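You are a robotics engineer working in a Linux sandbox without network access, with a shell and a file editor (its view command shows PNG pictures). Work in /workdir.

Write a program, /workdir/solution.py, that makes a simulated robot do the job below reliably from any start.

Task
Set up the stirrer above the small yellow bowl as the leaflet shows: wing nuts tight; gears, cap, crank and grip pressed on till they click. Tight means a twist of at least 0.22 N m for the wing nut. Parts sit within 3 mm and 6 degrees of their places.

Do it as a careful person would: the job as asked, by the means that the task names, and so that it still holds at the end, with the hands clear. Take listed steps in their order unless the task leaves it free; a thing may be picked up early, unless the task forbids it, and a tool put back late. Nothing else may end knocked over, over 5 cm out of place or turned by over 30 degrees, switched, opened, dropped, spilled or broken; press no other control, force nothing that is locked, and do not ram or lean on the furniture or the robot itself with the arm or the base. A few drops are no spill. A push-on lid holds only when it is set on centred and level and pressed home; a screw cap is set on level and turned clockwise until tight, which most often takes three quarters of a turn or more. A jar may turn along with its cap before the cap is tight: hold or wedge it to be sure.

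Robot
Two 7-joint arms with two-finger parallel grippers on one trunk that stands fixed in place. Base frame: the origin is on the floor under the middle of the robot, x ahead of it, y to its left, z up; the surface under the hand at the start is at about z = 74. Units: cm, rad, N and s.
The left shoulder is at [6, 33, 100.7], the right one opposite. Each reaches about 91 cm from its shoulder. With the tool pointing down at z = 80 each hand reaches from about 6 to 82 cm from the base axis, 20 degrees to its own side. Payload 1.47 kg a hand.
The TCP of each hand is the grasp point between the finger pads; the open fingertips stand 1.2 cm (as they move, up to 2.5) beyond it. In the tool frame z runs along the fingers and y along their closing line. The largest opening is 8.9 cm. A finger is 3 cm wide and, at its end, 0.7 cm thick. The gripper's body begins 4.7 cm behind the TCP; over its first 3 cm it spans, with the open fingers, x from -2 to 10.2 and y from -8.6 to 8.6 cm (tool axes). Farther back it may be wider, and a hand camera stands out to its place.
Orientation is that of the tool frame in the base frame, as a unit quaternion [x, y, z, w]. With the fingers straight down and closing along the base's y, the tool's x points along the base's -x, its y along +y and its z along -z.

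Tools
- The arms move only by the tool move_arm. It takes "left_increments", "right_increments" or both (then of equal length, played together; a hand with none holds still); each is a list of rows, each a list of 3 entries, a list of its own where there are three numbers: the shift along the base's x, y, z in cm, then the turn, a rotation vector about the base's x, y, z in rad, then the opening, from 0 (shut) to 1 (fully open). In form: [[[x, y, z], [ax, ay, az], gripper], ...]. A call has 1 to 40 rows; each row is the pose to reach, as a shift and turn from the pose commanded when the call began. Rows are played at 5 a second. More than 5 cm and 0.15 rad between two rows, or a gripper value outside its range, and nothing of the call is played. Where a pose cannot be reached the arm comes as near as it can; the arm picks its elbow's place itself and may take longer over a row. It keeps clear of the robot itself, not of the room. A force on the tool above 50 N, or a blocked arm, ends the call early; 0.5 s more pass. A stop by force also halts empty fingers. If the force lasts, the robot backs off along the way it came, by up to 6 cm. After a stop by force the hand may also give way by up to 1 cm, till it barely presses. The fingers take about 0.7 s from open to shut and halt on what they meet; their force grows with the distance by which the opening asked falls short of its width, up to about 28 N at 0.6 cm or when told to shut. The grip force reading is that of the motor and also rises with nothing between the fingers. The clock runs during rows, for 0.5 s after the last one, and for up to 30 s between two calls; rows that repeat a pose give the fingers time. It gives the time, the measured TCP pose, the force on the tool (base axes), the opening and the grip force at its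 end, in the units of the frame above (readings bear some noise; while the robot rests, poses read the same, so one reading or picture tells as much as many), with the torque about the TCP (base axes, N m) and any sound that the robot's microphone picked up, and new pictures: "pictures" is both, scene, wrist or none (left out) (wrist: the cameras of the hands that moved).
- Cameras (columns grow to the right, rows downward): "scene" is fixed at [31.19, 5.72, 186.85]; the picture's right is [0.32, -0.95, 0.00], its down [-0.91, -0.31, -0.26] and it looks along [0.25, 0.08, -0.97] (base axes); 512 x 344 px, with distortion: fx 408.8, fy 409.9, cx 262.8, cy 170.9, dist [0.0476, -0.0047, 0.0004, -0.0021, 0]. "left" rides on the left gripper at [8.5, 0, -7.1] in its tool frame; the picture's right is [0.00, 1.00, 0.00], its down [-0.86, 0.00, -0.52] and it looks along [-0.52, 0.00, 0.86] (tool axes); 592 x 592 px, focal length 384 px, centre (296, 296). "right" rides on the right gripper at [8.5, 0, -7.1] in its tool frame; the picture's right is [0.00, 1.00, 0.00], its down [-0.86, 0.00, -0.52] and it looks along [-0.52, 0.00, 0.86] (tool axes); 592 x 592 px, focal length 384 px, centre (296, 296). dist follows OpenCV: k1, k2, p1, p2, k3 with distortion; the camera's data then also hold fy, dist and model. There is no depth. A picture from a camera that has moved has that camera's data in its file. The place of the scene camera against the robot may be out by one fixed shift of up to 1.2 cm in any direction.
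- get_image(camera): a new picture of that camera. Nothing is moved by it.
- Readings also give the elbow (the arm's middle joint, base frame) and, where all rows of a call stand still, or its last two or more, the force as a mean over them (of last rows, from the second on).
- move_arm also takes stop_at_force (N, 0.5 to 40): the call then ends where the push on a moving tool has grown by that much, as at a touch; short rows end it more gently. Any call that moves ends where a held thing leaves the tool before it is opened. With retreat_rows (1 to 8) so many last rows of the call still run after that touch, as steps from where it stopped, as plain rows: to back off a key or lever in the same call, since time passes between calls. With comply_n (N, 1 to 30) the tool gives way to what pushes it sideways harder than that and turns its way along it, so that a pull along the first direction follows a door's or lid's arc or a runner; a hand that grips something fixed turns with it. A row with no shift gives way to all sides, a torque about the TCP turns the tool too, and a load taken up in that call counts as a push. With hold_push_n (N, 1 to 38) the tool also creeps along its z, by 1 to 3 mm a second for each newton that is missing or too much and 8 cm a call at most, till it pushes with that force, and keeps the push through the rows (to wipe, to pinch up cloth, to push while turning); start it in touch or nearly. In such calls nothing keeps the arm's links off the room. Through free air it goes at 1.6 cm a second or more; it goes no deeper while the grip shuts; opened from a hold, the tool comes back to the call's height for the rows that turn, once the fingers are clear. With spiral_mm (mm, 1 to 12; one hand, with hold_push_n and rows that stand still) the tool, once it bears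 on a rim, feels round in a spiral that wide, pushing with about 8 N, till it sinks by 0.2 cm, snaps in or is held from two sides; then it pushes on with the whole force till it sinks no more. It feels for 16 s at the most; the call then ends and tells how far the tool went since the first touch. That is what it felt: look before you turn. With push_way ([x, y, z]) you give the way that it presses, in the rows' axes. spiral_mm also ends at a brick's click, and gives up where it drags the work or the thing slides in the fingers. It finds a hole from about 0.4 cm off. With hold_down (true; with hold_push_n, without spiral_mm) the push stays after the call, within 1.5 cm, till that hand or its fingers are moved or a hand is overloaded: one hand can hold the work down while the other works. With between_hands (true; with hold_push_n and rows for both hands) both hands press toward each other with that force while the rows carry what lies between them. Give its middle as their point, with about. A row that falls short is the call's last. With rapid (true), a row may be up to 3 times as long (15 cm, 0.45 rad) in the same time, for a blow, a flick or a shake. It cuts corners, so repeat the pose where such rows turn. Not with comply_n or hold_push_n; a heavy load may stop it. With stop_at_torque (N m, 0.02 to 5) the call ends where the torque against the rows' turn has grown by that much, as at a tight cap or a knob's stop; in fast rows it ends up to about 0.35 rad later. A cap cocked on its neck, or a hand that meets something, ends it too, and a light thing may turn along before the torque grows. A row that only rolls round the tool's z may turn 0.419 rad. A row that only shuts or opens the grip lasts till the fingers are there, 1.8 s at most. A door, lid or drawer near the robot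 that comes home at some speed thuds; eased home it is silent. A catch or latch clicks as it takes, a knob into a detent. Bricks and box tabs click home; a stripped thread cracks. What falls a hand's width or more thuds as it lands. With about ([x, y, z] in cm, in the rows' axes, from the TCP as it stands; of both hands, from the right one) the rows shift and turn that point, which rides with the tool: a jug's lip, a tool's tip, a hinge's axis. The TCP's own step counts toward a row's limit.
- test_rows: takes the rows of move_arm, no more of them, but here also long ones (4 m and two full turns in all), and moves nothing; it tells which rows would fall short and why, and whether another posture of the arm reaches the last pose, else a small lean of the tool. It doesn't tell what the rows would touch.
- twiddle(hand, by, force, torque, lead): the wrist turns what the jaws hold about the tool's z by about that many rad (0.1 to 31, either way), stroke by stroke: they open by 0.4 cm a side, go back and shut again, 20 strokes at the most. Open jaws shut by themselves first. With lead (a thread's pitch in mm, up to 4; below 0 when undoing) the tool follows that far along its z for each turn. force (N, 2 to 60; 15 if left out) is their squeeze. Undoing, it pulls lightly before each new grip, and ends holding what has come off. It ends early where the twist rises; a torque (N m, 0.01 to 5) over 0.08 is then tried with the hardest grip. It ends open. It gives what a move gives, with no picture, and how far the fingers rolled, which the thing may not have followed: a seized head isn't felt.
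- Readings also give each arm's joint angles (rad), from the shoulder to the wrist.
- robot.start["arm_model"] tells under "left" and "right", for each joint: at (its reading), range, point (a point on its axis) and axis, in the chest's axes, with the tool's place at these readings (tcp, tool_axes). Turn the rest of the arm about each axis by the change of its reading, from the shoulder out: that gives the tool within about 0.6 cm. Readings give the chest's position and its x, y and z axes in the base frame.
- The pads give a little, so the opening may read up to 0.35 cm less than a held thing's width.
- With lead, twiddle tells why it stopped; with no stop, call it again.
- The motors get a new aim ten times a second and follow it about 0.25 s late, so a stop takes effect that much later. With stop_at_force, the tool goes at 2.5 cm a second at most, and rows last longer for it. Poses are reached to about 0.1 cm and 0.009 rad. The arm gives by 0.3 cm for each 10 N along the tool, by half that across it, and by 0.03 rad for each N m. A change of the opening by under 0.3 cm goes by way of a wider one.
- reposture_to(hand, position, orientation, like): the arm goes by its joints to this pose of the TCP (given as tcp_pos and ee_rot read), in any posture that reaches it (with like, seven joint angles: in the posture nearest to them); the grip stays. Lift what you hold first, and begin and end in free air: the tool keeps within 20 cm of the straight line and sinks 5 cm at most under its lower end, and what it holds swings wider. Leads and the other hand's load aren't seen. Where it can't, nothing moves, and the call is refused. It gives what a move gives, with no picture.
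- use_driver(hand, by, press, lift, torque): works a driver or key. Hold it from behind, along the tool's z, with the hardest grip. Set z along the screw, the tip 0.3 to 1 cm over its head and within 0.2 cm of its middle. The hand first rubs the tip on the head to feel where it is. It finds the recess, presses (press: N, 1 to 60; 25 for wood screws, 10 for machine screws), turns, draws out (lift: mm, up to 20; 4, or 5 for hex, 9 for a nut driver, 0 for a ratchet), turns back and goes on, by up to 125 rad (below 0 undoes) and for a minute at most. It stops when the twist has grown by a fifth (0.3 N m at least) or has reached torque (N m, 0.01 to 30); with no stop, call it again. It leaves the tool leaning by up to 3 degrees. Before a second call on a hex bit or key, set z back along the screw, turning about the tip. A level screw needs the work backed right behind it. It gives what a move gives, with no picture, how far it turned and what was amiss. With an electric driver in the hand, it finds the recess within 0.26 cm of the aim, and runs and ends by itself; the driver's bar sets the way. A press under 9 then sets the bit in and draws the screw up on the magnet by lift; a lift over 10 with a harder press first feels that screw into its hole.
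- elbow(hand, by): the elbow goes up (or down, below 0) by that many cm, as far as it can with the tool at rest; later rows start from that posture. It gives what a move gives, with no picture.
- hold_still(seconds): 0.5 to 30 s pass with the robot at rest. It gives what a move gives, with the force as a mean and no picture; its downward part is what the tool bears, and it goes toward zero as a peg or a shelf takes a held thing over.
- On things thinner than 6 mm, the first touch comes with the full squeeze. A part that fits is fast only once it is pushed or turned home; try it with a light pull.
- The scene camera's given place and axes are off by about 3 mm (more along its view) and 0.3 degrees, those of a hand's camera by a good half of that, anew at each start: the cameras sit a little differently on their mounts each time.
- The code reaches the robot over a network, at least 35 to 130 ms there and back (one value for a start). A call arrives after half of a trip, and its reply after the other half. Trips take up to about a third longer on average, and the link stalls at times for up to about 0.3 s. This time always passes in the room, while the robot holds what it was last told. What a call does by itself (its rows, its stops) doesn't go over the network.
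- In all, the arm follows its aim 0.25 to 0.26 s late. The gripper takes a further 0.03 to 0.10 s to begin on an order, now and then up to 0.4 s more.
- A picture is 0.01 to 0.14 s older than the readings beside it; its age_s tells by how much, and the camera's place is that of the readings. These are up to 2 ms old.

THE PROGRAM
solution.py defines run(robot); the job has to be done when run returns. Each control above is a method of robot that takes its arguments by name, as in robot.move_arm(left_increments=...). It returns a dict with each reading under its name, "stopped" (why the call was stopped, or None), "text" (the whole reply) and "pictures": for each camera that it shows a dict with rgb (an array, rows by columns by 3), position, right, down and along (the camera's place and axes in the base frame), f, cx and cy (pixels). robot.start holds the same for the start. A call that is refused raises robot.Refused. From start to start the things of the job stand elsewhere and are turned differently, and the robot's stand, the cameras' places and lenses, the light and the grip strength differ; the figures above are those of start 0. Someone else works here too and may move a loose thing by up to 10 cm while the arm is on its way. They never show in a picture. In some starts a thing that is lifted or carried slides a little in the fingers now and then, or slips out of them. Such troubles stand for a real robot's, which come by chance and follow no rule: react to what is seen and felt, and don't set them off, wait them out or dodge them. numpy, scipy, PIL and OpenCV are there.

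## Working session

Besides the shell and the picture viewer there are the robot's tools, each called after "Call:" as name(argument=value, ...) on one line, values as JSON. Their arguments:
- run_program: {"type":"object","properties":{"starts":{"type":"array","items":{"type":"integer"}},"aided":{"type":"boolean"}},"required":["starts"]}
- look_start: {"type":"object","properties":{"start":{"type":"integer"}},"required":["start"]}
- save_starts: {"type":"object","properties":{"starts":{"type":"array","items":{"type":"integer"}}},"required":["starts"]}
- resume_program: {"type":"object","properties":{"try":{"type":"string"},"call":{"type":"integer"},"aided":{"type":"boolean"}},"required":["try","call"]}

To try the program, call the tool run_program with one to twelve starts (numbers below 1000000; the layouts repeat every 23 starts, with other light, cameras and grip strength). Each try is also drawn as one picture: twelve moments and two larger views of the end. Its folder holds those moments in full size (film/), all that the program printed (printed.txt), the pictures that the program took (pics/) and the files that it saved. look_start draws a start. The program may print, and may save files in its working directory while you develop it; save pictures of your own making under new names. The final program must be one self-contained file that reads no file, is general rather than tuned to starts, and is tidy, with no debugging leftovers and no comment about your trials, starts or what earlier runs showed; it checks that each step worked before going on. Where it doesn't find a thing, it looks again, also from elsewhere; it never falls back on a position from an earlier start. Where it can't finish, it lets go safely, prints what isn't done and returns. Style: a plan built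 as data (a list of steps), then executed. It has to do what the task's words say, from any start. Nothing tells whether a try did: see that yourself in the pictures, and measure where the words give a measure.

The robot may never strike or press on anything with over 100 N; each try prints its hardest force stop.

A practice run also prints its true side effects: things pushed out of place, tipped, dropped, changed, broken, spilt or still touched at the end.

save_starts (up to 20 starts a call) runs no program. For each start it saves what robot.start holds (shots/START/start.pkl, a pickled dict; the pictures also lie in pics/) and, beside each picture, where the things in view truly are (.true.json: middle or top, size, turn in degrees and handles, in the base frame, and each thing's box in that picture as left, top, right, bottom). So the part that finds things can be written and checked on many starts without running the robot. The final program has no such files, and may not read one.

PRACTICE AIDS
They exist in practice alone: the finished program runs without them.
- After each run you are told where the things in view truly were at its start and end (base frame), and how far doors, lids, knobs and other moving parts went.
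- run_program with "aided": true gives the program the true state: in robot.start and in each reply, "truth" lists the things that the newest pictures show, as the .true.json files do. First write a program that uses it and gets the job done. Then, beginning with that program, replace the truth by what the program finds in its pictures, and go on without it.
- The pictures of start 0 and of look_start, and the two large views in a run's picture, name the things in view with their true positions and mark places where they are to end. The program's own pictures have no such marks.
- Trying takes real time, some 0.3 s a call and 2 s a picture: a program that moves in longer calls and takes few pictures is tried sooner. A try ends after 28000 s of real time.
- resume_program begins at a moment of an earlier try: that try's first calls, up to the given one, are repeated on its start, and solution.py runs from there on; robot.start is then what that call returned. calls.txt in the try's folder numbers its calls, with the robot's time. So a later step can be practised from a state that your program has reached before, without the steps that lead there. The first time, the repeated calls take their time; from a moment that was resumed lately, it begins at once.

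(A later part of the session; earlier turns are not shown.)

```bash
cd /workdir; cat src/30_sight.py
```

```text
# ---------------------------------------------------------------- sight

def edge_field(rgb):
    """The directions of a picture's edges, as vectors at twice their angle; a clear edge has length 1."""
    logs = np.log(rgb + 20)
    gx, gy = (cv2.Sobel(logs, -1, *order) / 8 for order in ((1, 0), (0, 1)))
    tensor = np.dstack([(gx * gx - gy * gy).sum(-1), 2 * (gx * gy).sum(-1)])
    return tensor / (np.linalg.norm(tensor, axis=-1, keepdims=True) + 0.008)


class View:
    """One picture of a hand's camera."""

    def __init__(self, picture, arm):
        self.arm, self.width = arm, round(arm.width, 1)
        self.rgb = np.asarray(picture["rgb"], np.float32)
        self.focal, self.middle = picture["f"], np.array([picture["cx"], picture["cy"]]) - 0.5
        axes = Rotation.from_matrix(np.array([picture[k] for k in ("right", "down", "along")]).T)
        self.given = frame(picture["position"] - arm.camera_offset, axes.as_matrix())
        self.tool = self.given @ inverse(MOUNT)

    @property
    def pose(self):
        return self.given @ self.arm.camera_error

    def project(self, points):
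        local = apply(inverse(self.pose), points)
        return local[..., :2] / np.maximum(local[..., 2:], 0.5) * self.focal + self.middle

    def on_level(self, pixels, height):
        """Where the rays through some pixels meet a level plane."""
        flat = (np.asarray(pixels, float) - self.middle) / self.focal
        rays = np.concatenate([flat, np.ones_like(flat[..., :1])], -1) @ self.pose[:3, :3].T
        return self.pose[:3, 3] + rays * (height - self.pose[2, 3]) / np.minimum(rays[..., 2:], -1e-3)

    def sample(self, image, pixels):
        pixels = np.asarray(pixels, np.float32)
        return cv2.remap(image, pixels[..., 0], pixels[..., 1], cv2.INTER_LINEAR, borderMode=cv2.BORDER_REPLICATE)

    def hulls(self, pose, solids):
        return [cv2.convexHull((16 * self.project(apply(pose, solid.points))).astype(np.int32)) for solid in solids]

    def cover(self, pose, solids, grow=0):
        """The pixels that some solids cover."""
        mask = np.zeros(self.rgb.shape[:2], np.uint8)
        for hull in self.hulls(pose, solids):
            cv2.fillConvexPoly(mask, hull, 1, shift=4)
        return cv2.dilate(mask, np.ones((2 * grow + 1,) * 2, np.uint8))

    def unblocked(self):
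        """The pixels that the hand leaves free."""
        mask = 1 - self.cover(self.tool, finger_solids(self.width), 5)
        mask[-22:] = 0
        return mask

    def colours(self):
        """Masks of the colours, judged against the table's wood."""
        logs = np.log(cv2.GaussianBlur(self.rgb, (0, 0), 0.7) + 4)
        red, blue, light = logs[..., 0] - logs[..., 1], logs[..., 2] - logs[..., 1], logs[..., 1]
        wood = (red > 0.12) & (red < 0.4) & (blue < -0.2) & (blue > -0.55) & (light > 3.8)
        if wood.mean() > 0.15:
            self.arm.tint = np.median(red[wood]), np.median(blue[wood])
        red, blue = red - self.arm.tint[0], blue - self.arm.tint[1]
        light = light - (np.median(light[wood]) if wood.mean() > 0.03 else np.log(self.rgb.mean()))
        masks = {"black": (red < 0.02) & (red > -0.3) & ((light < -0.3) & (blue > 0.15) | (light < -0.75)),
                 "grey": (red < -0.07) & (red > -0.3) & (blue > 0.11) & (light > -0.6),
                 "white": (red < -0.05) & (red > -0.3) & (blue > 0.07) & (light > -0.25),
                 "blue": (red < -0.3) & (blue > 0.45),
                 "orange": (red > 0.2) & (blue < -0.07) & (light > -1.2) & (blue < 0.3 - 0.6 * red),
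                 "red": (red > 0.36) & (blue > -0.15),
                 "wood": (np.abs(red) < 0.1) & (np.abs(blue) < 0.11) & (light > -0.6)}
        return {name: mask.astype(np.uint8) & self.unblocked for name, mask in masks.items()}

    def glitter(self):
        """How strong the fine contrast is, as on thin bright metal, from 0 to 1."""
        light = np.log(self.rgb.mean(-1) + 20)
        detail = np.abs(cv2.GaussianBlur(light, (0, 0), 0.8) - cv2.medianBlur(cv2.medianBlur(light, 5), 5))
        return np.clip(cv2.GaussianBlur(detail, (0, 0), 2) / 0.08, 0, 1) * self.unblocked

    def edges(self):
        return cv2.GaussianBlur(edge_field(self.rgb) * self.unblocked[..., None], (0, 0), 1.5)

    def shows(self, points, others=(), margin=0.12):
        """Which points lie in the picture and behind neither the fingers nor other things."""
        pixels = self.project(points)
        seen = ((pixels > 6) & (pixels < np.array(self.rgb.shape[1::-1]) - 7)).all(-1)
        blockers = [(self.tool, finger_solids(self.width))]
        if len(others) and seen.any():
            eye, middle = self.pose[:3, 3], points.mean(0)
            aside = np.linalg.norm(np.cross([other.heart - eye for other in others], unit(middle - eye)), axis=1)
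            aside -= np.linalg.norm(points - middle, axis=1).max() + margin
            blockers += [(other.pose, other.shape.solids + other.shape.wires)
                         for other, distance in zip(others, aside) if distance < other.shape.radius]
        for pose, solids in blockers:
            back = inverse(pose)
            eye, local = apply(back, self.pose[:3, 3]), apply(back, points)
            for solid in solids:
                seen &= ~solid.hides(eye, local, margin)
        return seen


def outline(thing, view, others=()):
    """Points along the visible edges of a thing, and the outward directions there in the picture."""
    eye = apply(inverse(thing.pose), view.pose[:3, 3])
    loops = [(solid.points, solid) for solid in thing.shape.solids]
    loops += [(rim, None) for rim in thing.shape.rims if unit(eye - rim[0])[2] * (1 if rim[0, 2] else -1) > 0.25]
    points, normals = [], []
    for loop, own in loops:
        pixels = view.project(apply(thing.pose, loop))
        order = cv2.convexHull(pixels.astype(np.float32), returnPoints=False).ravel()
        order = np.r_[order, order[0]]
        sides = np.diff(pixels[order], axis=0)
        ends = np.r_[0, np.cumsum(np.linalg.norm(sides, axis=1) + 1e-9)]
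        along = np.arange(0.5, ends[-1], max(2.5, ends[-1] / 150))
        side = np.searchsorted(ends, along) - 1
        share = ((along - ends[side]) / np.diff(ends)[side])[:, None]
        local = loop[order[side]] * (1 - share) + loop[order[side + 1]] * share
        free = np.ones(len(local), bool)
        if thing.shape.mouth is not None and not own:
            radius, _, height = thing.shape.mouth[0]
            crossing = local + (eye - local) * (height - local[:, 2:]) / (eye[2] - local[:, 2:])
            free = np.linalg.norm(crossing[:, :2], axis=1) < radius
        else:
            for solid in thing.shape.solids + thing.shape.wires:
                if solid is not own:
                    free &= ~solid.hides(eye, local, 0.02 if own else -0.03)
        points.append(local[free])
        normals.append((sides[side, ::-1] * (1, -1) / np.diff(ends)[side, None])[free])
    points, normals = apply(thing.pose, np.vstack(points)), np.vstack(normals)
    seen = view.shows(points, [other for other in others if other is not thing])
    return points[seen], normals[seen]


def edge_offsets(view, pixels, normals, reach):
    """How far along each normal the clearest edge lies, and how clear it is (0 to 1)."""
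    steps = np.arange(-reach - 1, reach + 1.01, 0.5)
    line = pixels[:, None] + normals[:, None] * steps[:, None]
    across = normals[:, None, ::-1] * (0.8, -0.8)
    profile = sum(view.sample(view.rgb, line + k * across) for k in (-1, 0, 1)) / 3
    level = (profile[:, 2:] + profile[:, :-2]).mean(-1) / 2
    strength = np.linalg.norm(profile[:, 2:] - profile[:, :-2], axis=-1) / np.sqrt(level.mean(1, keepdims=True) + 20)
    peaks = (strength[:, 1:-1] >= strength[:, 2:]) & (strength[:, 1:-1] >= strength[:, :-2])
    liking = peaks * strength[:, 1:-1] / (1 + (steps[2:-2] / reach) ** 2)
    rows, best = np.arange(len(pixels)), liking.argmax(1) + 1
    low, top, high = (strength[rows, best + k] for k in (-1, 0, 1))
    offsets = steps[best + 1] + 0.25 * np.clip((high - low) / (2 * top - low - high + 1e-6), -1, 1)
    return offsets, np.clip(top - 0.4, 0, 1.5) / 1.5 * peaks[rows, best - 1]


def finger_outline(view):
    """Points along the straight edges of the wide open fingers, and their normals in the picture."""
    points, normals = [], []
    for edge, side in itertools.product(FINGER_EDGES, (1, -1)):
        ends = apply(view.tool, edge * (1, side, 1))
        line = np.linspace(*ends, 3 + int(2 * np.linalg.norm(edge[1] - edge[0])))
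        points.append(line)
        normals += [unit(np.diff(view.project(ends), axis=0)[0])[::-1] * (1, -1)] * len(line)
    return np.vstack(points), np.array(normals)


def edge_equations(points, normals, view, reach):
    """How far edges are missed, the weights of that, and its slopes by a point's place and the camera's pose."""
    if len(points) < 6:
        return np.zeros(0), np.zeros(0), np.zeros((0, 3)), np.zeros((0, 6))
    offsets, clarity = edge_offsets(view, view.project(points), normals, reach)
    local = apply(inverse(view.pose), points)
    slope = np.c_[normals, -(normals * local[:, :2]).sum(1) / local[:, 2]] * view.focal / local[:, 2:]
    weights = clarity / (1 + (offsets / (0.4 * reach)) ** 2) ** 2
    return offsets, weights, slope @ view.pose[:3, :3].T, -np.c_[slope, np.cross(local, slope)]


def stiffness(spreads, axes=np.eye(3), lever=np.zeros(3)):
    """The weight of a prior on a pose, from its spreads (cm and rad) along and about axes through a point."""
    local = np.kron(np.eye(2), axes.T) @ np.block([[np.eye(3), np.cross(lever, np.eye(3))], [np.zeros((3, 3)), np.eye(3)]])
    return local.T @ np.diag(1 / np.square(spreads)) @ local


FLAT = stiffness((3, 3, 0.01, 0.002, 0.002, 0.5))
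PROPPED = stiffness((3, 3, 0.5, 0.15, 0.15, 0.5))
SURE = 0.42             # a match that leaves no doubt
CAMERA = stiffness((0.15, 0.15, 0.15, 0.003, 0.003, 0.003))


def fit(things, views, others=(), reaches=(5, 4, 3, 2, 2), priors=None, arms=()):
    """Moves things, and the cameras of the given arms on their mounts, till the edges in the views agree."""
    priors = [FLAT] * len(things) if priors is None else priors
    origins = [thing.pose for thing in things]
    size = 6 * (len(things) + len(arms))
    for reach in reaches:
        matrix, vector = np.zeros((size, size)), np.zeros(size)
        drifts = [difference(thing.pose, origin) for thing, origin in zip(things, origins)]
        drifts += [difference(arm.camera_error, np.eye(4)) for arm in arms]
        for k, (prior, drift) in enumerate(zip(priors + [CAMERA] * len(arms), drifts)):
            matrix[6 * k:6 * k + 6, 6 * k:6 * k + 6], vector[6 * k:6 * k + 6] = prior, -prior @ drift
        for view in views:
            mount = 6 * (len(things) + arms.index(view.arm)) + np.arange(6) if view.arm in arms else None
            terms = []
            for k, thing in enumerate(things):
                points, normals = outline(thing, view, others)
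                offsets, weights, by_place, by_camera = edge_equations(points, normals, view, reach)
                slopes = np.c_[by_place, np.cross(points[:len(offsets)] - thing.pose[:3, 3], by_place)]
                terms.append((6 * k + np.arange(6), slopes, offsets, weights) if mount is None else
                             (np.r_[6 * k + np.arange(6), mount], np.c_[slopes, by_camera], offsets, weights))
            if mount is not None and view.width > FULL_WIDTH - 0.1:
                offsets, weights, _, by_camera = edge_equations(*finger_outline(view), view, reach)
                terms.append((mount, by_camera, offsets, 0.5 * weights))
            for columns, slopes, offsets, weights in terms:
                matrix[np.ix_(columns, columns)] += slopes.T @ (slopes * weights[:, None])
                vector[columns] += slopes.T @ (weights * offsets)
        steps = np.linalg.solve(matrix, vector).reshape(-1, 6)
        for thing, step in zip(things, steps):
            thing.pose = moved(thing.pose, step)
        for arm, step in zip(arms, steps[len(things):]):
            arm.camera_error = moved(arm.camera_error, step)


def edge_match(things, views, others=()):
    """The share of the outlines of some things that the views bear out."""
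    weights = np.concatenate([[]] + [edge_equations(*outline(thing, view, others), view, 3)[1]
                                     for thing in things for view in views])
    return weights.sum() / (len(weights) + 10)


def moves_about(point, ways, *amounts):
    """All moves made up of some amounts along some ways; a way is a shift and a turn about the point."""
    steps = np.array(list(itertools.product(*amounts))) @ np.array(ways)
    moves = np.tile(np.eye(4), (len(steps), 1, 1))
    moves[:, :3, :3] = Rotation.from_rotvec(steps[:, 3:]).as_matrix()
    moves[:, :3, 3] = steps[:, :3] + point - moves[:, :3, :3] @ point
    return moves


def edge_scores(thing, view, others, moves):
    """How much of a thing's outline lies along a view's edges after each of some small moves, and its pixels then."""
    points, normals = outline(thing, view, others)
    pixels = view.project(points @ np.swapaxes(moves[:, :3, :3], 1, 2) + moves[:, None, :3, 3])
    if not len(points):
        return np.zeros(len(moves)), pixels
    doubled = np.c_[normals[:, 0] ** 2 - normals[:, 1] ** 2, 2 * normals.prod(1)]
    return (view.sample(view.edges, pixels) * doubled).sum((1, 2)), pixels


def silhouette(thing, view):
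    """A window of the picture round a thing's coloured pieces, and the pixels in it that they cover."""
    hulls = view.hulls(thing.pose, thing.shape.solids[:thing.shape.painted])
    pixels, size = np.vstack(hulls)[:, 0] // 16, np.array(view.unblocked.shape[::-1])
    low = np.clip(pixels.min(0) - 8, 0, size - 1)
    high = np.clip(pixels.max(0) + 9, low + 1, size)
    window = np.s_[low[1]:high[1], low[0]:high[0]]
    inside = np.zeros((high - low)[::-1], np.uint8)
    for hull in hulls:
        cv2.fillConvexPoly(inside, (hull - 16 * low).astype(np.int32), 1, shift=4)
    return window, inside & view.unblocked[window]


def colour_match(thing, view):
    """How well a thing's silhouette and its colour's patch cover each other."""
    window, inside = silhouette(thing, view)
    patch = view.colours[thing.shape.colour][window] & cv2.dilate(inside, np.ones((11, 11), np.uint8))
    return np.count_nonzero(inside & patch) / (np.count_nonzero(inside | patch) + 5)


def likeness(thing, view):
    """A coarse match: the colour, and for a beater the glitter of its wires."""
    merit = colour_match(thing, view)
    if thing.shape.colour and thing.shape.wires:
        line = np.outer(np.r_[-10.5:-2:0.4, 2:4.5:0.4], Z)
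        merit *= 0.5 + 0.6 * view.sample(view.glitter, view.project(apply(thing.pose, line))[None]).mean()
    return merit


def settle(thing, views):
    """Shifts and tips a thing that may lie propped up for as long as its coarse match grows."""
    best = sum(likeness(thing, view) for view in views)
    across = np.cross(Z, thing.pose[:3, 2] + 0.1 * thing.pose[:3, 0])
    ways = np.vstack([np.eye(6)[:3], np.r_[0, 0, 0, 0.15 * Z], np.r_[0, 0, 0, 0.15 * unit(across)]])
    for size in (0.6, 0.6, 0.3, 0.3, 0.15):
        for way, sign in itertools.product(ways if len(views) > 1 else ways[[0, 1, 3]], (1, -1)):
            trial = Thing(thing.shape, moved(thing.pose, sign * size * way))
            merit = sum(likeness(trial, view) for view in views)
            if merit > best + 0.002 and apply(trial.pose, thing.shape.points)[:, 2].min() > TABLE - 0.3:
                best, thing.pose = merit, trial.pose


def showing(thing, views, others=()):
    """The views in which the middle of a thing is not hidden."""
    others = [other for other in others if other is not thing]
    return [view for view in views if view.shows(thing.heart[None], others)[0]]


def match(thing, views, others=()):
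    """How sure it is that a thing is where it is thought to be, from 0 to 1."""
    edges = edge_match([thing], views, others)
    if not thing.shape.colour:
        return edges
    patches = sorted(colour_match(thing, view) for view in views)
    trust = 0.25 if thing.shape is NUT else 0.5     # bright metal mirrors what is round it
    return edges ** (1 - trust) * np.mean(patches[len(patches) // 3:]) ** trust if patches else 0.0


def resting(shape, rest, yaw, xy=(0, 0), level=TABLE):
    """The pose of a thing that lies in one of its ways, with its middle over a point."""
    pose = turn(Z * yaw) @ turn(Y * rest[0]) @ turn(X * rest[1])
    pose[:2, 3] = xy - apply(pose, shape.heart)[:2]
    pose[2, 3] = level - apply(pose, shape.points)[:, 2].min()
    return pose


def find_large(shape, views, middle, span, others=(), yaws=None):
    """Finds a large thing within a span about a point by the level edges on its first solid."""
    scale, top = 3, shape.solids[0].points[:, 2].max()
    half = int(np.abs(shape.solids[0].points[:, :2]).max() * 1.45 * scale)
    xs, ys = (c + np.arange(-s * scale - half, s * scale + half + 1) / scale for c, s in zip(middle, span))
    grid = np.stack([*np.meshgrid(xs, ys), np.full((len(ys), len(xs)), TABLE + top)], -1)
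    edges, count = 0, 0.5
    for view in views:
        pixels = view.project(grid)
        free = np.pad(view.unblocked[2:-2, 2:-2], 2)
        for other in others:
            free &= 1 - view.cover(other.pose, other.shape.solids + other.shape.wires, 3)
        seen = view.sample(free, pixels)[..., None]
        edges = edges + seen * edge_field(view.sample(cv2.GaussianBlur(view.rgb, (0, 0), 1), pixels))
        count = count + seen
    edges = cv2.GaussianBlur((edges / count).astype(np.float32), (0, 0), 0.8)
    points, normals = [], []
    for loop in [shape.solids[0].points] + [rim for rim in shape.rims if abs(rim[0, 2] - top) < 0.6]:
        loop = cv2.convexHull(loop[:, :2].astype(np.float32))[:, 0]
        for a, b in zip(loop, np.roll(loop, -1, 0)):
            line = np.linspace(a, b, int(np.linalg.norm(b - a) * scale) + 1, endpoint=False)
            points += list(line)
            normals += [math.atan2(*(b - a)[::-1]) + QUARTER] * len(line)
    found = []
    for yaw in np.arange(0, shape.period + 0.01, 0.04) if yaws is None else yaws:
        column, row = (np.array(points) @ turn(Z * yaw)[:2, :2].T * scale + half).round().astype(int).T
        template = np.zeros((2 * half + 1, 2 * half + 1, 2), np.float32)
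        template[row, column] = np.c_[np.cos(2 * (np.array(normals) + yaw)), np.sin(2 * (np.array(normals) + yaw))]
        _, best, _, (column, row) = cv2.minMaxLoc(cv2.matchTemplate(edges, template, cv2.TM_CCORR))
        found.append((best, xs[column + half], ys[row + half], yaw))
    _, x, y, yaw = max(found)
    thing = Thing(shape, shift(x, y, TABLE) @ turn(Z * yaw))
    fit([thing], views, others, (8, 6, 4, 3, 2))
    return thing


def yaws_for(shape, rest):
    """The turns about the plumb line that have to be tried for a thing that lies in one of its ways."""
    period = shape.period if not any(np.sin(rest).round(2)) else 2 * np.pi
    return np.arange(0, period + 0.01, min(0.6 / shape.radius + 0.03, 0.3))


def patch_guesses(shapes, view, others, spots):
    """Things on the table that would explain the patches of their colour in a view, each with its merit."""
    mask = view.colours[shapes[0].colour].copy()
    if shapes[0].colour in ("grey", "white"):
        for other in others:
            if other.shape in (BASE, BRIDGE, LEAFLET):
                mask &= 1 - view.cover(other.pose, other.shape.solids, 2)
    mask = cv2.morphologyEx(mask, cv2.MORPH_CLOSE, np.ones((3, 3), np.uint8))
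    if shapes[0] is not NUT:
        mask = cv2.morphologyEx(mask, cv2.MORPH_OPEN, np.ones((5, 5), np.uint8))
    _, _, stats, centres = cv2.connectedComponentsWithStats(mask)
    for area, centre in zip(stats[1:, cv2.CC_STAT_AREA], centres[1:]):
        spot = view.on_level(centre, TABLE + 1)
        size = area * (np.linalg.norm(spot - view.pose[:3, 3]) / view.focal) ** 2
        if not 0.6 < size < 45 or np.abs(spots - spot)[:, :2].max(1).min() > 0.5:
            continue
        for shape in shapes:
            for rest in shape.rests:
                things = [centred(Thing(shape, resting(shape, rest, yaw)), view, centre) for yaw in yaws_for(shape, rest)]
                merit, thing = max(((likeness(thing, view), thing) for thing in things), key=lambda guess: guess[0])
                if merit > (0.2 if shape is NUT else 0.4):
                    yield merit, thing


def coloured_spots(shape, rest, views, others, spots):
    """Spots over which the views show the colour of a thing that may lie there: the likeliest, well apart."""
    hearts = spots + Z * (Thing(shape, resting(shape, rest, 0)).heart[2] - TABLE)
    shares, counts = np.zeros(len(spots)), np.full(len(spots), 0.3)
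    patches = [view.sample(cv2.GaussianBlur(1.0 * view.colours[shape.colour], (0, 0), 3.5),
                           np.resize(view.project(hearts), (len(spots) // 100 + 1, 100, 2))).ravel()[:len(spots)]
               for view in views]
    some = np.flatnonzero(np.max(patches, axis=0) > 0.3)
    for view, patch in zip(views, patches):
        seen = some[view.shows(hearts[some], others)]
        shares[seen], counts[seen] = shares[seen] + patch[seen], counts[seen] + 1
    votes = shares / counts
    while votes.max() > (0.22 if shape is NUT else 0.4):
        spot = spots[votes.argmax()]
        votes[np.abs(spots - spot).max(1) < 1.2] = 0
        yield spot


def edge_guesses(shape, views, others, spots):
    """Things that would explain the edges round the spots with their colour, each with its merit."""
    span = np.linspace(-1, 1, 11)
    moves = moves_about(np.zeros(3), np.eye(6)[:2], span, span)
    for rest in shape.rests:
        guesses = []
        for spot in itertools.islice(coloured_spots(shape, rest, views, others, spots), 150):
            things = [Thing(shape, resting(shape, rest, yaw, spot[:2], spot[2])) for yaw in yaws_for(shape, rest)]
            near = sorted(showing(things[0], views, others), key=lambda view: np.linalg.norm(view.pose[:3, 3] - spot))
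            scores = np.zeros((len(things), len(moves)))
            for row, thing in zip(scores, things):
                sums, pixels = zip(*[edge_scores(thing, view, (), moves) for view in near[:3]]) if near else ((), ())
                row += sum(sums) / (sum(some.shape[1] for some in pixels) + 20)
            k, move = np.unravel_index(scores.argmax(), scores.shape)
            guesses.append((scores.max(), Thing(shape, moves[move] @ things[k].pose)))
        yield from sorted(guesses, key=lambda guess: -guess[0])[:8]


def centred(thing, view, pixel):
    """Shifts a thing on its level till the middle of its silhouette falls on a pixel."""
    height = thing.heart[2]
    spot = view.on_level(pixel, height)
    thing.pose = frame(spot - thing.heart) @ thing.pose
    (rows, columns), inside = silhouette(thing, view)
    if inside.any():
        middle = np.mean(np.nonzero(inside), axis=1)[::-1] + (columns.start, rows.start)
        thing.pose = frame(spot - view.on_level(middle, height)) @ thing.pose
    return thing


def reversed_thing(thing):
    """The thing turned end for end about its middle."""
    return Thing(thing.shape, frame(thing.heart) @ turn(Z * np.pi) @ frame(-thing.heart) @ thing.pose)


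def judged(thing, views, others, prior=FLAT):
    """Fits a thing to the views that show it, and notes how well they agree."""
    views = showing(thing, views, others)
    fit([thing], views, others, (7, 5, 3, 2), [prior])
    thing.merit = match(thing, views, others) * len(views) / (len(views) + 0.2)
    return thing


def refined(guesses, views, others):
    """Fits of the best guesses, as they lie flat and, if they are long and that is poor, as they may lean."""
    tried = []
    for _, guess in sorted(guesses, key=lambda guess: -guess[0]):
        shape, axis, seen = guess.shape, guess.pose[:3, 2], showing(guess, views, others)
        if sum(other.shape is shape and np.linalg.norm(guess.heart - other.heart) < 0.8 and axis @ other.pose[:3, 2] > 0.95
               for other in tried) >= 2:
            continue
        tried.append(guess)
        flat = judged(Thing(shape, guess.pose), seen, others)
        yield flat
        if shape is CLAMP or abs(axis[2]) < 0.5 and shape in (CAP, GRIP):
            yield judged(reversed_thing(guess), seen, others)
        if len(seen) > 1 and flat.merit < SURE and shape in (RED, WHITE, CRANK, PILLAR):
            leaning = Thing(shape, guess.pose)
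            settle(leaning, seen)
            judged(leaning, seen, others, PROPPED).merit -= 0.1 if leaning.cloud[:, 2].min() > TABLE - 0.3 else 1
            yield leaning


def draped(thing, others):
    """The thing as it would lie on the low things under it."""
    ground = np.vstack([(0, 0, TABLE)] + [other.cloud for other in others])
    ground, cloud = ground[ground[:, 2] < TABLE + 2.5], thing.cloud
    gaps, nearest = cKDTree(ground[:, :2]).query(cloud[:, :2], 12)
    sunk = np.where(gaps < 0.4, ground[nearest, 2], TABLE).max(1) - cloud[:, 2]
    level = thing.pose[:3, 2] * (1, 1, 0)
    tips = np.linspace(-0.3, 0.3, 41) * (np.linalg.norm(level) > 0.9 and thing.shape.radius > 3)
    lifts = (sunk - np.outer(tips, (cloud - cloud.mean(0)) @ level)).max(1)
    change = frame(cloud.mean(0) + Z * lifts.min()) @ turn(np.cross(level, Z) * tips[lifts.argmin()]) @ frame(-cloud.mean(0))
    return Thing(thing.shape, change @ thing.pose)


def chosen(candidates, wanted, others, least):
    """The best of some candidates that stay clear of each other, as far as they are wanted."""
    found, taken, missing = [], [thing for thing in others if thing.shape in LOOSE], list(wanted)
    for thing in sorted(candidates, key=lambda thing: -thing.merit):
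        if thing.merit > least and not any(overlap(thing, other) for other in taken):
            taken.append(thing)
            if thing.shape in missing:
                missing.remove(thing.shape)
                found.append(thing)
    return found, missing


def find_small(wanted, views, others, spots):
    """Finds as many things of each shape as the wanted list names, as far as the views show them on some spots."""
    candidates = []
    for colour in {shape.colour for shape in wanted}:
        shapes = [shape for shape in LOOSE if shape.colour == colour]
        candidates += refined([guess for view in views for guess in patch_guesses(shapes, view, others, spots)], views, others)
    sure, missing = chosen(candidates, wanted, others, SURE)
    for shape in set(missing):
        candidates += refined(edge_guesses(shape, views, others + sure, spots), views, others)
    found = chosen(candidates, wanted, others, 0.3)[0]
    for k, thing in enumerate(found):
        rest = others + found[:k] + found[k + 1:]
        lifted = draped(thing, rest)
        if lifted.cloud[:, 2].mean() > thing.cloud[:, 2].mean() + 0.2:
            found[k] = max(judged(thing, views, rest), judged(lifted, views, rest), key=lambda seen: seen.merit)
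    return found


def overlap(one, other):
    """Whether the middle of either thing lies within the other."""
    return any(solid.distance(apply(inverse(a.pose), b.heart)) < 0.4
               for a, b in ((one, other), (other, one)) for solid in a.shape.solids + a.shape.wires)
```

```bash
cd /workdir; cat src/40_arm.py src/50_room.py
```

```text
# ---------------------------------------------------------------- the arms

DOWN = frame(rotation=np.diag([-1.0, 1.0, -1.0]))
STILL = [np.zeros(6)]
PARKED = np.array([30, 60, TABLE + 34])     # the left hand's place of rest; the right one's is opposite


def pointing(yaw, pitch=0.0):
    """The tool down, pitched away from its camera, and turned; at yaw 0 the camera is on the -x side."""
    return turn(Z * yaw) @ turn(-Y * pitch) @ DOWN


class Trouble(Exception):
    """A step did not go as planned; it may be tried again."""


class Chain:
    """An arm's kinematics, for many postures at once."""

    def __init__(self, start, name):
        model = start["arm_model"][name]
        axes, origin = np.array(start["chest axes"]).T, np.array(start["chest position"])
        self.zero, self.limits = np.array(model["at"]), np.array(model["range"])
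        self.points = np.array(model["point"]) @ axes.T + origin
        self.axes = np.array([unit(axes @ axis) for axis in model["axis"]])
        self.tool = frame(axes @ model["tcp"] + origin, axes @ np.array(model["tool_axes"]).T)
        self.roll_sense = np.sign(self.axes[6] @ self.tool[:3, 2])
        self.cross = [np.cross(np.eye(3), axis) for axis in self.axes]
        self.side = np.sign(self.points[0, 1])

    def elbow_room(self, joint_points):
        """How much nearer the elbow and the wrist might come to the other arm as it rests, seen from above."""
        shoulder, hand = self.points[0, :2] * (1, -1), PARKED[:2] * (1, -self.side)
        points = joint_points[..., 3:, :2] - shoulder
        along = np.clip(points @ (hand - shoulder) / np.sum((hand - shoulder) ** 2), 0, 1)
        return np.linalg.norm(points - along[..., None] * (hand - shoulder), axis=-1).min(-1) - 21

    def forward(self, joints):
        """Tool poses, and the place and axis of each joint."""
        rotation, offset = np.tile(np.eye(3), (len(joints), 1, 1)), np.zeros((len(joints), 3))
        points, axes = [], []
        for point, axis, cross, angle in zip(self.points, self.axes, self.cross, (joints - self.zero).T):
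            points.append(rotation @ point + offset)
            axes.append(rotation @ axis)
            angle = angle[:, None, None]
            rotation = rotation @ (np.eye(3) + np.sin(angle) * cross + (1 - np.cos(angle)) * (cross @ cross))
            offset = points[-1] - rotation @ point
        poses = np.tile(np.eye(4), (len(joints), 1, 1))
        poses[:, :3, :3], poses[:, :3, 3] = rotation, offset
        return poses @ self.tool, np.stack(points, 1), np.stack(axes, 1)

    def solve(self, poses, near=None):
        """Joint angles for tool poses (elbow up, or near given angles), and which poses are in reach."""
        poses = np.reshape(poses, (-1, 4, 4))
        rest = np.tile([0, 0.1, 0, 1.9, 0, 1.3, 0], (len(poses), 1))
        wrist = poses[:, :3, 3] - 24.7 * poses[:, :3, 2] - self.points[0]
        rest[:, 0] = np.arctan2(wrist[:, 1], wrist[:, 0]) * self.axes[0, 2]
        if near is None:
            joints = rest.copy()
            left = np.swapaxes(self.forward(joints)[0][:, :3, :3], 1, 2) @ poses[:, :3, :3]
            joints[:, 6] = self.roll_sense * np.arctan2(left[:, 1, 0] - left[:, 0, 1], left[:, 0, 0] + left[:, 1, 1])
        else:
            joints = np.array(np.broadcast_to(near, rest.shape))
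        for count in range(32 if near is None else 16):
            now, points, axes = self.forward(joints)
            spin = Rotation.from_matrix(poses[:, :3, :3] @ np.swapaxes(now[:, :3, :3], 1, 2)).as_rotvec()
            miss = np.c_[(poses - now)[:, :3, 3] / 30, spin]
            columns = np.concatenate([np.cross(axes, now[:, None, :3, 3] - points) / 30, axes], 2)
            jacobian = np.swapaxes(columns, 1, 2)
            step = (rest - joints) * (0.1, 0, 0.4, 0, 0.15, 0, 0) * (near is None and count < 22)
            wanted = miss[..., None] - jacobian @ step[..., None]
            step += (columns @ np.linalg.solve(jacobian @ columns + 1e-3 * np.eye(6), wanted))[..., 0]
            joints += step / np.maximum(1, np.abs(step).max(1, keepdims=True) / 0.35)
            joints[:, :6] = np.clip(joints[:, :6], self.limits[:6, 0] + 0.1, self.limits[:6, 1] - 0.1)
            joints[:, [3, 5]] = np.maximum(joints[:, [3, 5]], (0.6, 0.25))
        if near is None:
            joints[:, 6] = wrap(joints[:, 6])
        within = (np.linalg.norm(miss, axis=1) < 2e-3) & (np.abs(joints[:, 6]) < self.limits[6, 1] - 0.12)
        return joints, within & (self.elbow_room(points) > 3)


class Arm:
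    """One arm with its hand and camera: its readings and its plain moves."""

    def __init__(self, robot, name):
        self.robot, self.name = robot, name
        self.chain = Chain(robot.start, name)
        self.camera_error, self.camera_offset, self.tint = np.eye(4), np.zeros(3), (0.2, -0.33)
        self.held, self.grasp = None, None
        self.shunned, self.snapped = [], False
        self.note(robot.start)
        self.opening = self.width
        self.camera_offset = View(robot.start["pictures"][name], self).tool[:3, 3] - self.pose[:3, 3]

    def note(self, reply):
        reading = {key[len(self.name) + 1:]: value for key, value in reply.items() if key.startswith(self.name)}
        self.pose = frame(reading["tcp_pos"], Rotation.from_quat(reading["ee_rot"]).as_matrix())
        self.commanded = self.pose
        self.joints, self.width = np.array(reading["joint angles"]), reading["gripper_width"]
        self.force = np.array(reading.get("mean force", reading["ft_force"]))
        self.torque = np.array(reading["wrist_torque"])
        self.stopped = reply["stopped"]
        self.snapped |= any(sound in reply["text"].partition("heard:")[2] for sound in ("snap", "click"))
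        if self.held:
            self.held.pose = self.pose @ inverse(self.grasp)

    def play(self, steps, opening=None, **options):
        """Plays rows, each a shift and a turn from the commanded pose, with one opening in cm or one for each."""
        openings = np.broadcast_to(self.opening if opening is None else opening, len(steps))
        self.opening, last = openings[-1], moved(self.commanded, steps[-1])
        rows = [[step[:3].tolist(), step[3:].tolist(), float(min(width / FULL_WIDTH, 1))]
                for step, width in zip(steps, openings)]
        self.note(self.robot.move_arm(**{self.name + "_increments": rows}, **options))
        miss = (last - self.pose)[:3, 3]
        if not self.stopped:    # the motors move in steps, so most of a small miss does not last
            self.commanded = frame(0.65 * miss * (np.abs(miss) < 0.2)) @ self.pose

    def follow(self, poses, opening=None, **options):
        self.play([difference(pose, self.commanded) for pose in poses], opening, **options)

    def glide(self, goal, pace=3.0, opening=None, rest=1, **options):
        """Goes straight to a pose, by at most pace cm a row, easing in and out."""
        step = difference(goal, self.commanded)
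        count = int(min(36, max(np.linalg.norm(step[:3]) / pace, np.linalg.norm(step[3:]) / 0.1))) + 1
        shares = np.arange(1, count + 1) / count
        shares -= 0.4 * np.sin(2 * np.pi * shares) / (2 * np.pi)
        self.play(np.outer(np.r_[shares, np.ones(rest)], step), opening, **options)

    def aim(self, goal, **options):
        """Goes to a pose and takes up what is left of the way."""
        self.glide(goal, **options)
        for _ in range(2):
            if not self.stopped and np.linalg.norm(difference(goal, self.pose) * (1, 1, 0.5, 12, 12, 12)) > 0.12:
                self.glide(goal)

    def set_width(self, width):
        self.play(STILL, width)

    def sweep(self, postures):
        """Takes the tool, at an even and moderate speed, along the path that it has in some postures."""
        poses = self.chain.forward(postures)[0]
        steps = np.array([difference(new, old) for old, new in zip(poses, poses[1:])]).reshape(-1, 2, 3)
        ends = np.r_[0, np.cumsum((np.linalg.norm(steps, axis=2) / (4.2, 0.125)).max(1) + 1e-6)]
        calls = int(ends[-1] / 36) + 1
        rows = np.arange(int(ends[-1] / calls) + 3)
        shares = np.cumsum(np.minimum(np.minimum(rows + 1, len(rows) - rows), 3))
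        for call in range(calls):
            along = (call + shares / shares[-1]) * ends[-1] / calls
            poses = self.chain.forward(np.array([np.interp(along, ends, angles) for angles in postures.T]).T)[0]
            self.follow(poses)
            self.check_way()
            if not self.is_at(poses[-1]):
                return

    def swing(self, goal, joints):
        """Goes to a pose by the joints, or else along the tool's path on that way."""
        orientation = Rotation.from_matrix(goal[:3, :3]).as_quat()
        try:
            self.note(self.robot.reposture_to(hand=self.name, position=goal[:3, 3].tolist(),
                                              orientation=orientation.tolist(), like=joints.tolist()))
        except self.robot.Refused:
            self.sweep(np.linspace(self.joints, joints, 30))
        self.check_way()

    def is_at(self, goal):
        return np.linalg.norm(difference(goal, self.pose) * (1, 1, 1, 12, 12, 12)) < 1.2

    @property
    def slipped(self):
        return bool(self.held) and (self.width < 0.25 or "left the tool" in (self.stopped or ""))

    def check_way(self):
        """Raises Trouble if the last move was stopped or the load is gone."""
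        if self.slipped:
            raise Trouble(f"the {self.held.shape.name} slipped out")
        if self.stopped:
            raise Trouble(f"the {self.name} arm was stopped: {self.stopped}")

    def picture(self):
        return View(self.robot.get_image(camera=self.name)["pictures"][self.name], self)


# ---------------------------------------------------------------- the room

def hand_solids(width):
    return finger_solids(round(width, 1)) + HAND_BODY


class Obstacles:
    """The table and the surfaces of some things."""

    def __init__(self, things):
        self.cloud = np.vstack([np.zeros((0, 3))] + [thing.cloud for thing in things])

    def gap(self, pose, solids, limit=3.0):
        """How far some solids at a pose stay off, up to a limit."""
        points = np.vstack([solid.points for solid in solids])
        local = apply(inverse(pose), self.cloud)
        local = local[((local > points.min(0) - limit) & (local < points.max(0) + limit)).all(1)]
        least = min(limit, apply(pose, points)[:, 2].min() - TABLE)
        for solid in solids:
            near = local[((local - solid.centre) ** 2).sum(1) < (solid.radius + least) ** 2]
            least = solid.distance(near).min(initial=least)
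        return least

    def link_gap(self, joint_points):
        """How far the forearm and the wrist stay off."""
        least = joint_points[3:, 2].min() - TABLE
        for a, b in ((joint_points[3], joint_points[4]), (joint_points[4], joint_points[6])):
            near = self.cloud[self.cloud[:, 2] > min(a[2], b[2]) - 12] - a
            along = np.clip(near @ (b - a) / ((b - a) @ (b - a)), 0, 1)
            least = np.linalg.norm(near - np.outer(along, b - a), axis=1).min(initial=least)
        return least - 6.5


TABLE_GRID = np.stack([*np.meshgrid(np.arange(14, 116), np.arange(-90, 120)), np.full((210, 102), TABLE)], -1)


def raised(pose, height):
    return shift(z=height) @ pose


class Room:
    """The two arms, what is known of the things on the table, and the ways between them."""

    def __init__(self, robot):
        self.robot = robot
        self.left, self.right = self.arms = [Arm(robot, name) for name in ("left", "right")]
        self.things, self.base, self.leaflet = [], None, None
        self.wood_votes, self.table_edges = np.zeros(TABLE_GRID.shape[:2]), None
        self.feet = [Thing(POST, shift(*arm.chain.points[0][:2], TABLE)) for arm in self.arms]
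        self.active, self.phantoms = None, []

    def obstacles(self, *without):
        held = [arm.held for arm in self.arms]
        return Obstacles(thing for thing in self.things + self.feet if thing not in without and thing not in held)

    def gaps(self, arm, postures, obstacles):
        """How far the arm, its hand and its load stay off in each posture."""
        poses, points, _ = arm.chain.forward(postures)
        for pose, joint_points in zip(poses, points):
            gap = min(obstacles.gap(pose, hand_solids(arm.width)), obstacles.link_gap(joint_points),
                      arm.chain.elbow_room(joint_points))
            if arm.held:
                shape = arm.held.shape
                gap = min(gap, obstacles.gap(pose @ inverse(arm.grasp), shape.solids + shape.wires))
            yield gap

    def overhead(self, arm, pose, joints, level):
        """A pose at a level above another, drawn toward the shoulder if need be, with its joints."""
        height = max(level - pose[2, 3], 0)
        if height < 1:
            return pose, joints
        inward = unit((arm.chain.points[0] - pose[:3, 3]) * (1, 1, 0))
        poses = [frame(height * (Z + share * inward)) @ pose for share in (0, 0.4, 0.8, 1.2)]
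        postures, within = arm.chain.solve(poses, near=joints)
        return (poses[within.argmax()], postures[within.argmax()]) if within.any() else (pose, joints)

    def travel(self, arm, goal, joints):
        """Takes the hand to a pose, over whatever stands in the way."""
        self.use(arm)
        obstacles = self.obstacles()
        wanted, ways = min(2.5, *self.gaps(arm, np.array([arm.joints, joints]), obstacles)), []
        for level in min(arm.pose[2, 3], goal[2, 3]) + np.arange(0, 40, 4):
            start, first = self.overhead(arm, arm.pose, arm.joints, level)
            end, last = self.overhead(arm, goal, joints, level)
            count = int(np.abs(last - first)[:6].sum() * 20 + abs(last - first)[6] * 4) + 2
            legs = np.linspace(arm.joints, first, 6), np.linspace(first, last, count), np.linspace(last, joints, 6)
            up, across, down = (min(self.gaps(arm, leg, obstacles)) for leg in legs)
            ways.append((min(min(up, down) - wanted + 0.5, across - 2.8), start, end, legs))
            if ways[-1][0] >= 0:
                break
        spare, start, end, legs = max(ways, key=lambda way: way[0])
        if spare < -2:
            raise Trouble("there is no clear way")
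        if arm.held:
            arm.sweep(np.vstack(legs))
            if not arm.is_at(goal):
                arm.swing(goal, joints)
        else:
            if start is not arm.pose:
                arm.glide(start, rest=0)
                arm.check_way()
            arm.swing(end, legs[1][-1])
            if end is not goal:
                arm.glide(goal)
                arm.check_way()
        if not arm.is_at(goal):
            raise Trouble(f"the {arm.name} arm falls short")

    def use(self, arm):
        """Makes room for an arm by parking the other."""
        previous, self.active = self.active, arm
        if previous not in (None, arm):
            self.active = previous
            self.park(previous)
            self.active = arm

    def park(self, arm):
        pose = frame(PARKED * (1, arm.chain.side, 1)) @ pointing(np.pi + 0.8 * arm.chain.side)
        self.travel(arm, pose, arm.chain.solve(pose)[0][0])

    def look(self, arm, target, distance, yaw=None, pitch=-0.4, floor=TABLE):
        """A picture of a point from about that far, if the arm can take one."""
        options = list(itertools.product(np.arange(12) * np.pi / 6, (-0.5, -0.3, -0.1, 0.1), (0, 4, 8)))
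        poses = [frame(target) @ pointing(y, p) @ frame(-MOUNT[:3, 3] - MOUNT[:3, 2] * (distance + more))
                 for y, p, more in options]
        postures, within = arm.chain.solve(poses)
        costs = [(0.3 * abs(joints[6] - arm.joints[6]) if yaw is None else abs(wrap(y - yaw)))
                 + 3 * abs(p - pitch) + 0.05 * more for (y, p, more), joints in zip(options, postures)]
        obstacles = self.obstacles()
        for k in np.argsort(costs):
            if within[k] and poses[k][2, 3] >= floor and min(self.gaps(arm, postures[[k]], obstacles)) > 2.9:
                self.travel(arm, poses[k], postures[k])
                return arm.picture()
        return None

    def nearest_arm(self, point):
        return min(self.arms, key=lambda arm: np.linalg.norm(arm.chain.points[0] - point))

    def chart_table(self, views):
        """Adds what some views show of the table's wood, and outlines the table anew."""
        for view in views:
            votes = np.pad((2.0 * view.colours["wood"] - view.unblocked)[2:-2, 2:-2], 2)
            self.wood_votes += view.sample(votes, view.project(TABLE_GRID))
        wood = cv2.morphologyEx((self.wood_votes > 0).astype(np.uint8), cv2.MORPH_OPEN, np.ones((3, 3), np.uint8))
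        _, labels = cv2.connectedComponents(wood, connectivity=4)
        near = np.bincount(labels[np.linalg.norm(TABLE_GRID - self.base.pose[:3, 3], axis=-1) < 28])
        table = np.isin(labels, np.flatnonzero(near > 0.2 * near[1:].max())) & (labels > 0)
        self.table_edges = ConvexHull(TABLE_GRID[table][:, :2]).equations

    def on_table(self, points):
        """How far within the table's edge some points all are."""
        return -(np.atleast_2d(points)[:, :2] @ self.table_edges[:, :2].T + self.table_edges[:, 2]).max()

    def spots(self):
        """Where a loose part may lie: on the table, but not behind the leaflet's face, or on a flat thing."""
        spots = corners(np.arange(14, 116, 0.5), np.arange(-90, 120, 0.5), (TABLE,))
        ahead, aside, _ = apply(inverse(self.leaflet.pose), spots).T
        within = (spots[:, :2] @ self.table_edges[:, :2].T + self.table_edges[:, 2]).max(1) < 1.2
        spots = [spots[within & ((ahead < 0) | (np.abs(aside) > 21))]]
        for thing in self.things:
            if thing.shape.floor:
                length, width, height = thing.shape.floor
                spots.append(apply(thing.pose, corners(np.arange(-length, length, 0.5), np.arange(-width, width, 0.5), (height,))))
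        spots = np.vstack(spots)
        for phantom in self.phantoms:
            spots = spots[np.linalg.norm((spots - phantom)[:, :2], axis=1) > 2.5]
        return spots

    def survey(self):
        """Looks over the table, and finds the things on it and the cameras' errors."""
        for arm in self.arms:
            arm.glide(raised(arm.pose, TABLE + 36 - arm.pose[2, 3]), rest=0)
        self.active = self.right
        high = TABLE + 30
        views = [self.look(self.left, (55, 20, TABLE), 48, 0.5, -0.3, high)]
        self.base = find_large(BASE, views, (55, 20), (25, 25))
        self.things = [self.base]
        middle = self.base.pose[:3, 3]
        for x, y, yaw, pitch in SURVEY:
            arm = self.left if y > 0 else self.right
            views.append(self.look(arm, middle + (x, y, 0), 40, yaw, pitch, high))
        views = [view for view in views if view]
        fit([], views, (), (16, 12, 8, 5, 3, 2), arms=self.arms)
        fit([self.base], views, (), (8, 5, 4, 3, 2, 2))
        if self.base.pose[1, 0] < 0:
            self.base.pose = self.base.pose @ turn(Z * np.pi)
        for shape, offset, span, yaws in LARGE:
            self.things.append(find_large(shape, views, middle[:2] + offset, span, self.things, yaws))
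        self.leaflet = self.things[1]
        self.chart_table(views)
        wanted = [shape for shape in LOOSE for _ in range(shape.count)]
        self.things += find_small(wanted, views, self.things, self.spots())
        fit(self.things, views, self.things, (4, 3, 2, 2), arms=self.arms)
        self.trace("survey", views)

    def two_looks(self, spot):
        """Pictures of a spot from two sides."""
        for arm in self.active, self.nearest_arm(spot):
            first = np.linalg.norm(arm.chain.points[0] - spot) < 80 and self.look(arm, spot, 32, floor=TABLE + 20)
            if first:
                second = self.look(arm, spot, 32, yaw_of(arm.pose @ DOWN) + 1.6, floor=TABLE + 20)
                return [first, second] if second else [first]
        return []

    def find_near(self, shape, spot):
        """Looks for a thing round a spot; returns it, or None."""
        views = self.two_looks(np.r_[spot[:2], TABLE])
        self.trace("search", views)
        if not views:
            return None
        self.chart_table(views)
        if shape.colour:
            return next(iter(find_small([shape], views, self.things, self.spots())), None)
        thing = find_large(shape, views, spot[:2], (16, 16), self.things)
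        thing.merit = match(thing, views, self.things)
        return thing if thing.merit > 0.3 else None

    def search(self, shape, spots):
        """Looks for a missing thing round one spot after another, till it is sure of it."""
        best = None
        for spot in spots:
            thing = self.find_near(shape, spot)
            if thing and (not best or thing.merit > best.merit):
                best = thing
            if best and best.merit > SURE:
                break
        self.things += [best] if best else []
        return best

    def search_table(self, shape):
        side = -1 if shape in (BOWL, WHITE, RED) else 1
        self.search(shape, [self.base.pose[:3, 3] + (x, side * y, 0) for x, y in SEARCH])


SEARCH = ((-10, -25), (15, -25), (15, -50), (-10, -50), (-16, 0), (14, 4), (15, 30), (-10, 30), (5, 52))
SURVEY = ((-12, 2, QUARTER, -0.3), (12, 10, np.pi, -0.5), (14, 38, np.pi, -0.5), (-10, 36, -QUARTER, -0.3),
          (-14, -44, -QUARTER, -0.3), (12, -44, np.pi, -0.5), (12, -18, np.pi, -0.5), (-14, -18, QUARTER, -0.3))
LARGE = ((LEAFLET, (18, 0), (14, 14), np.arange(-0.2, 0.21, 0.02)), (BOWL, (-8, 30), (25, 30), None),
         (BRIDGE, (0, 0), (35, 25), None), (RACK, (5, 30), (16, 16), None), (STRIP, (0, -32), (16, 16), None))
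```

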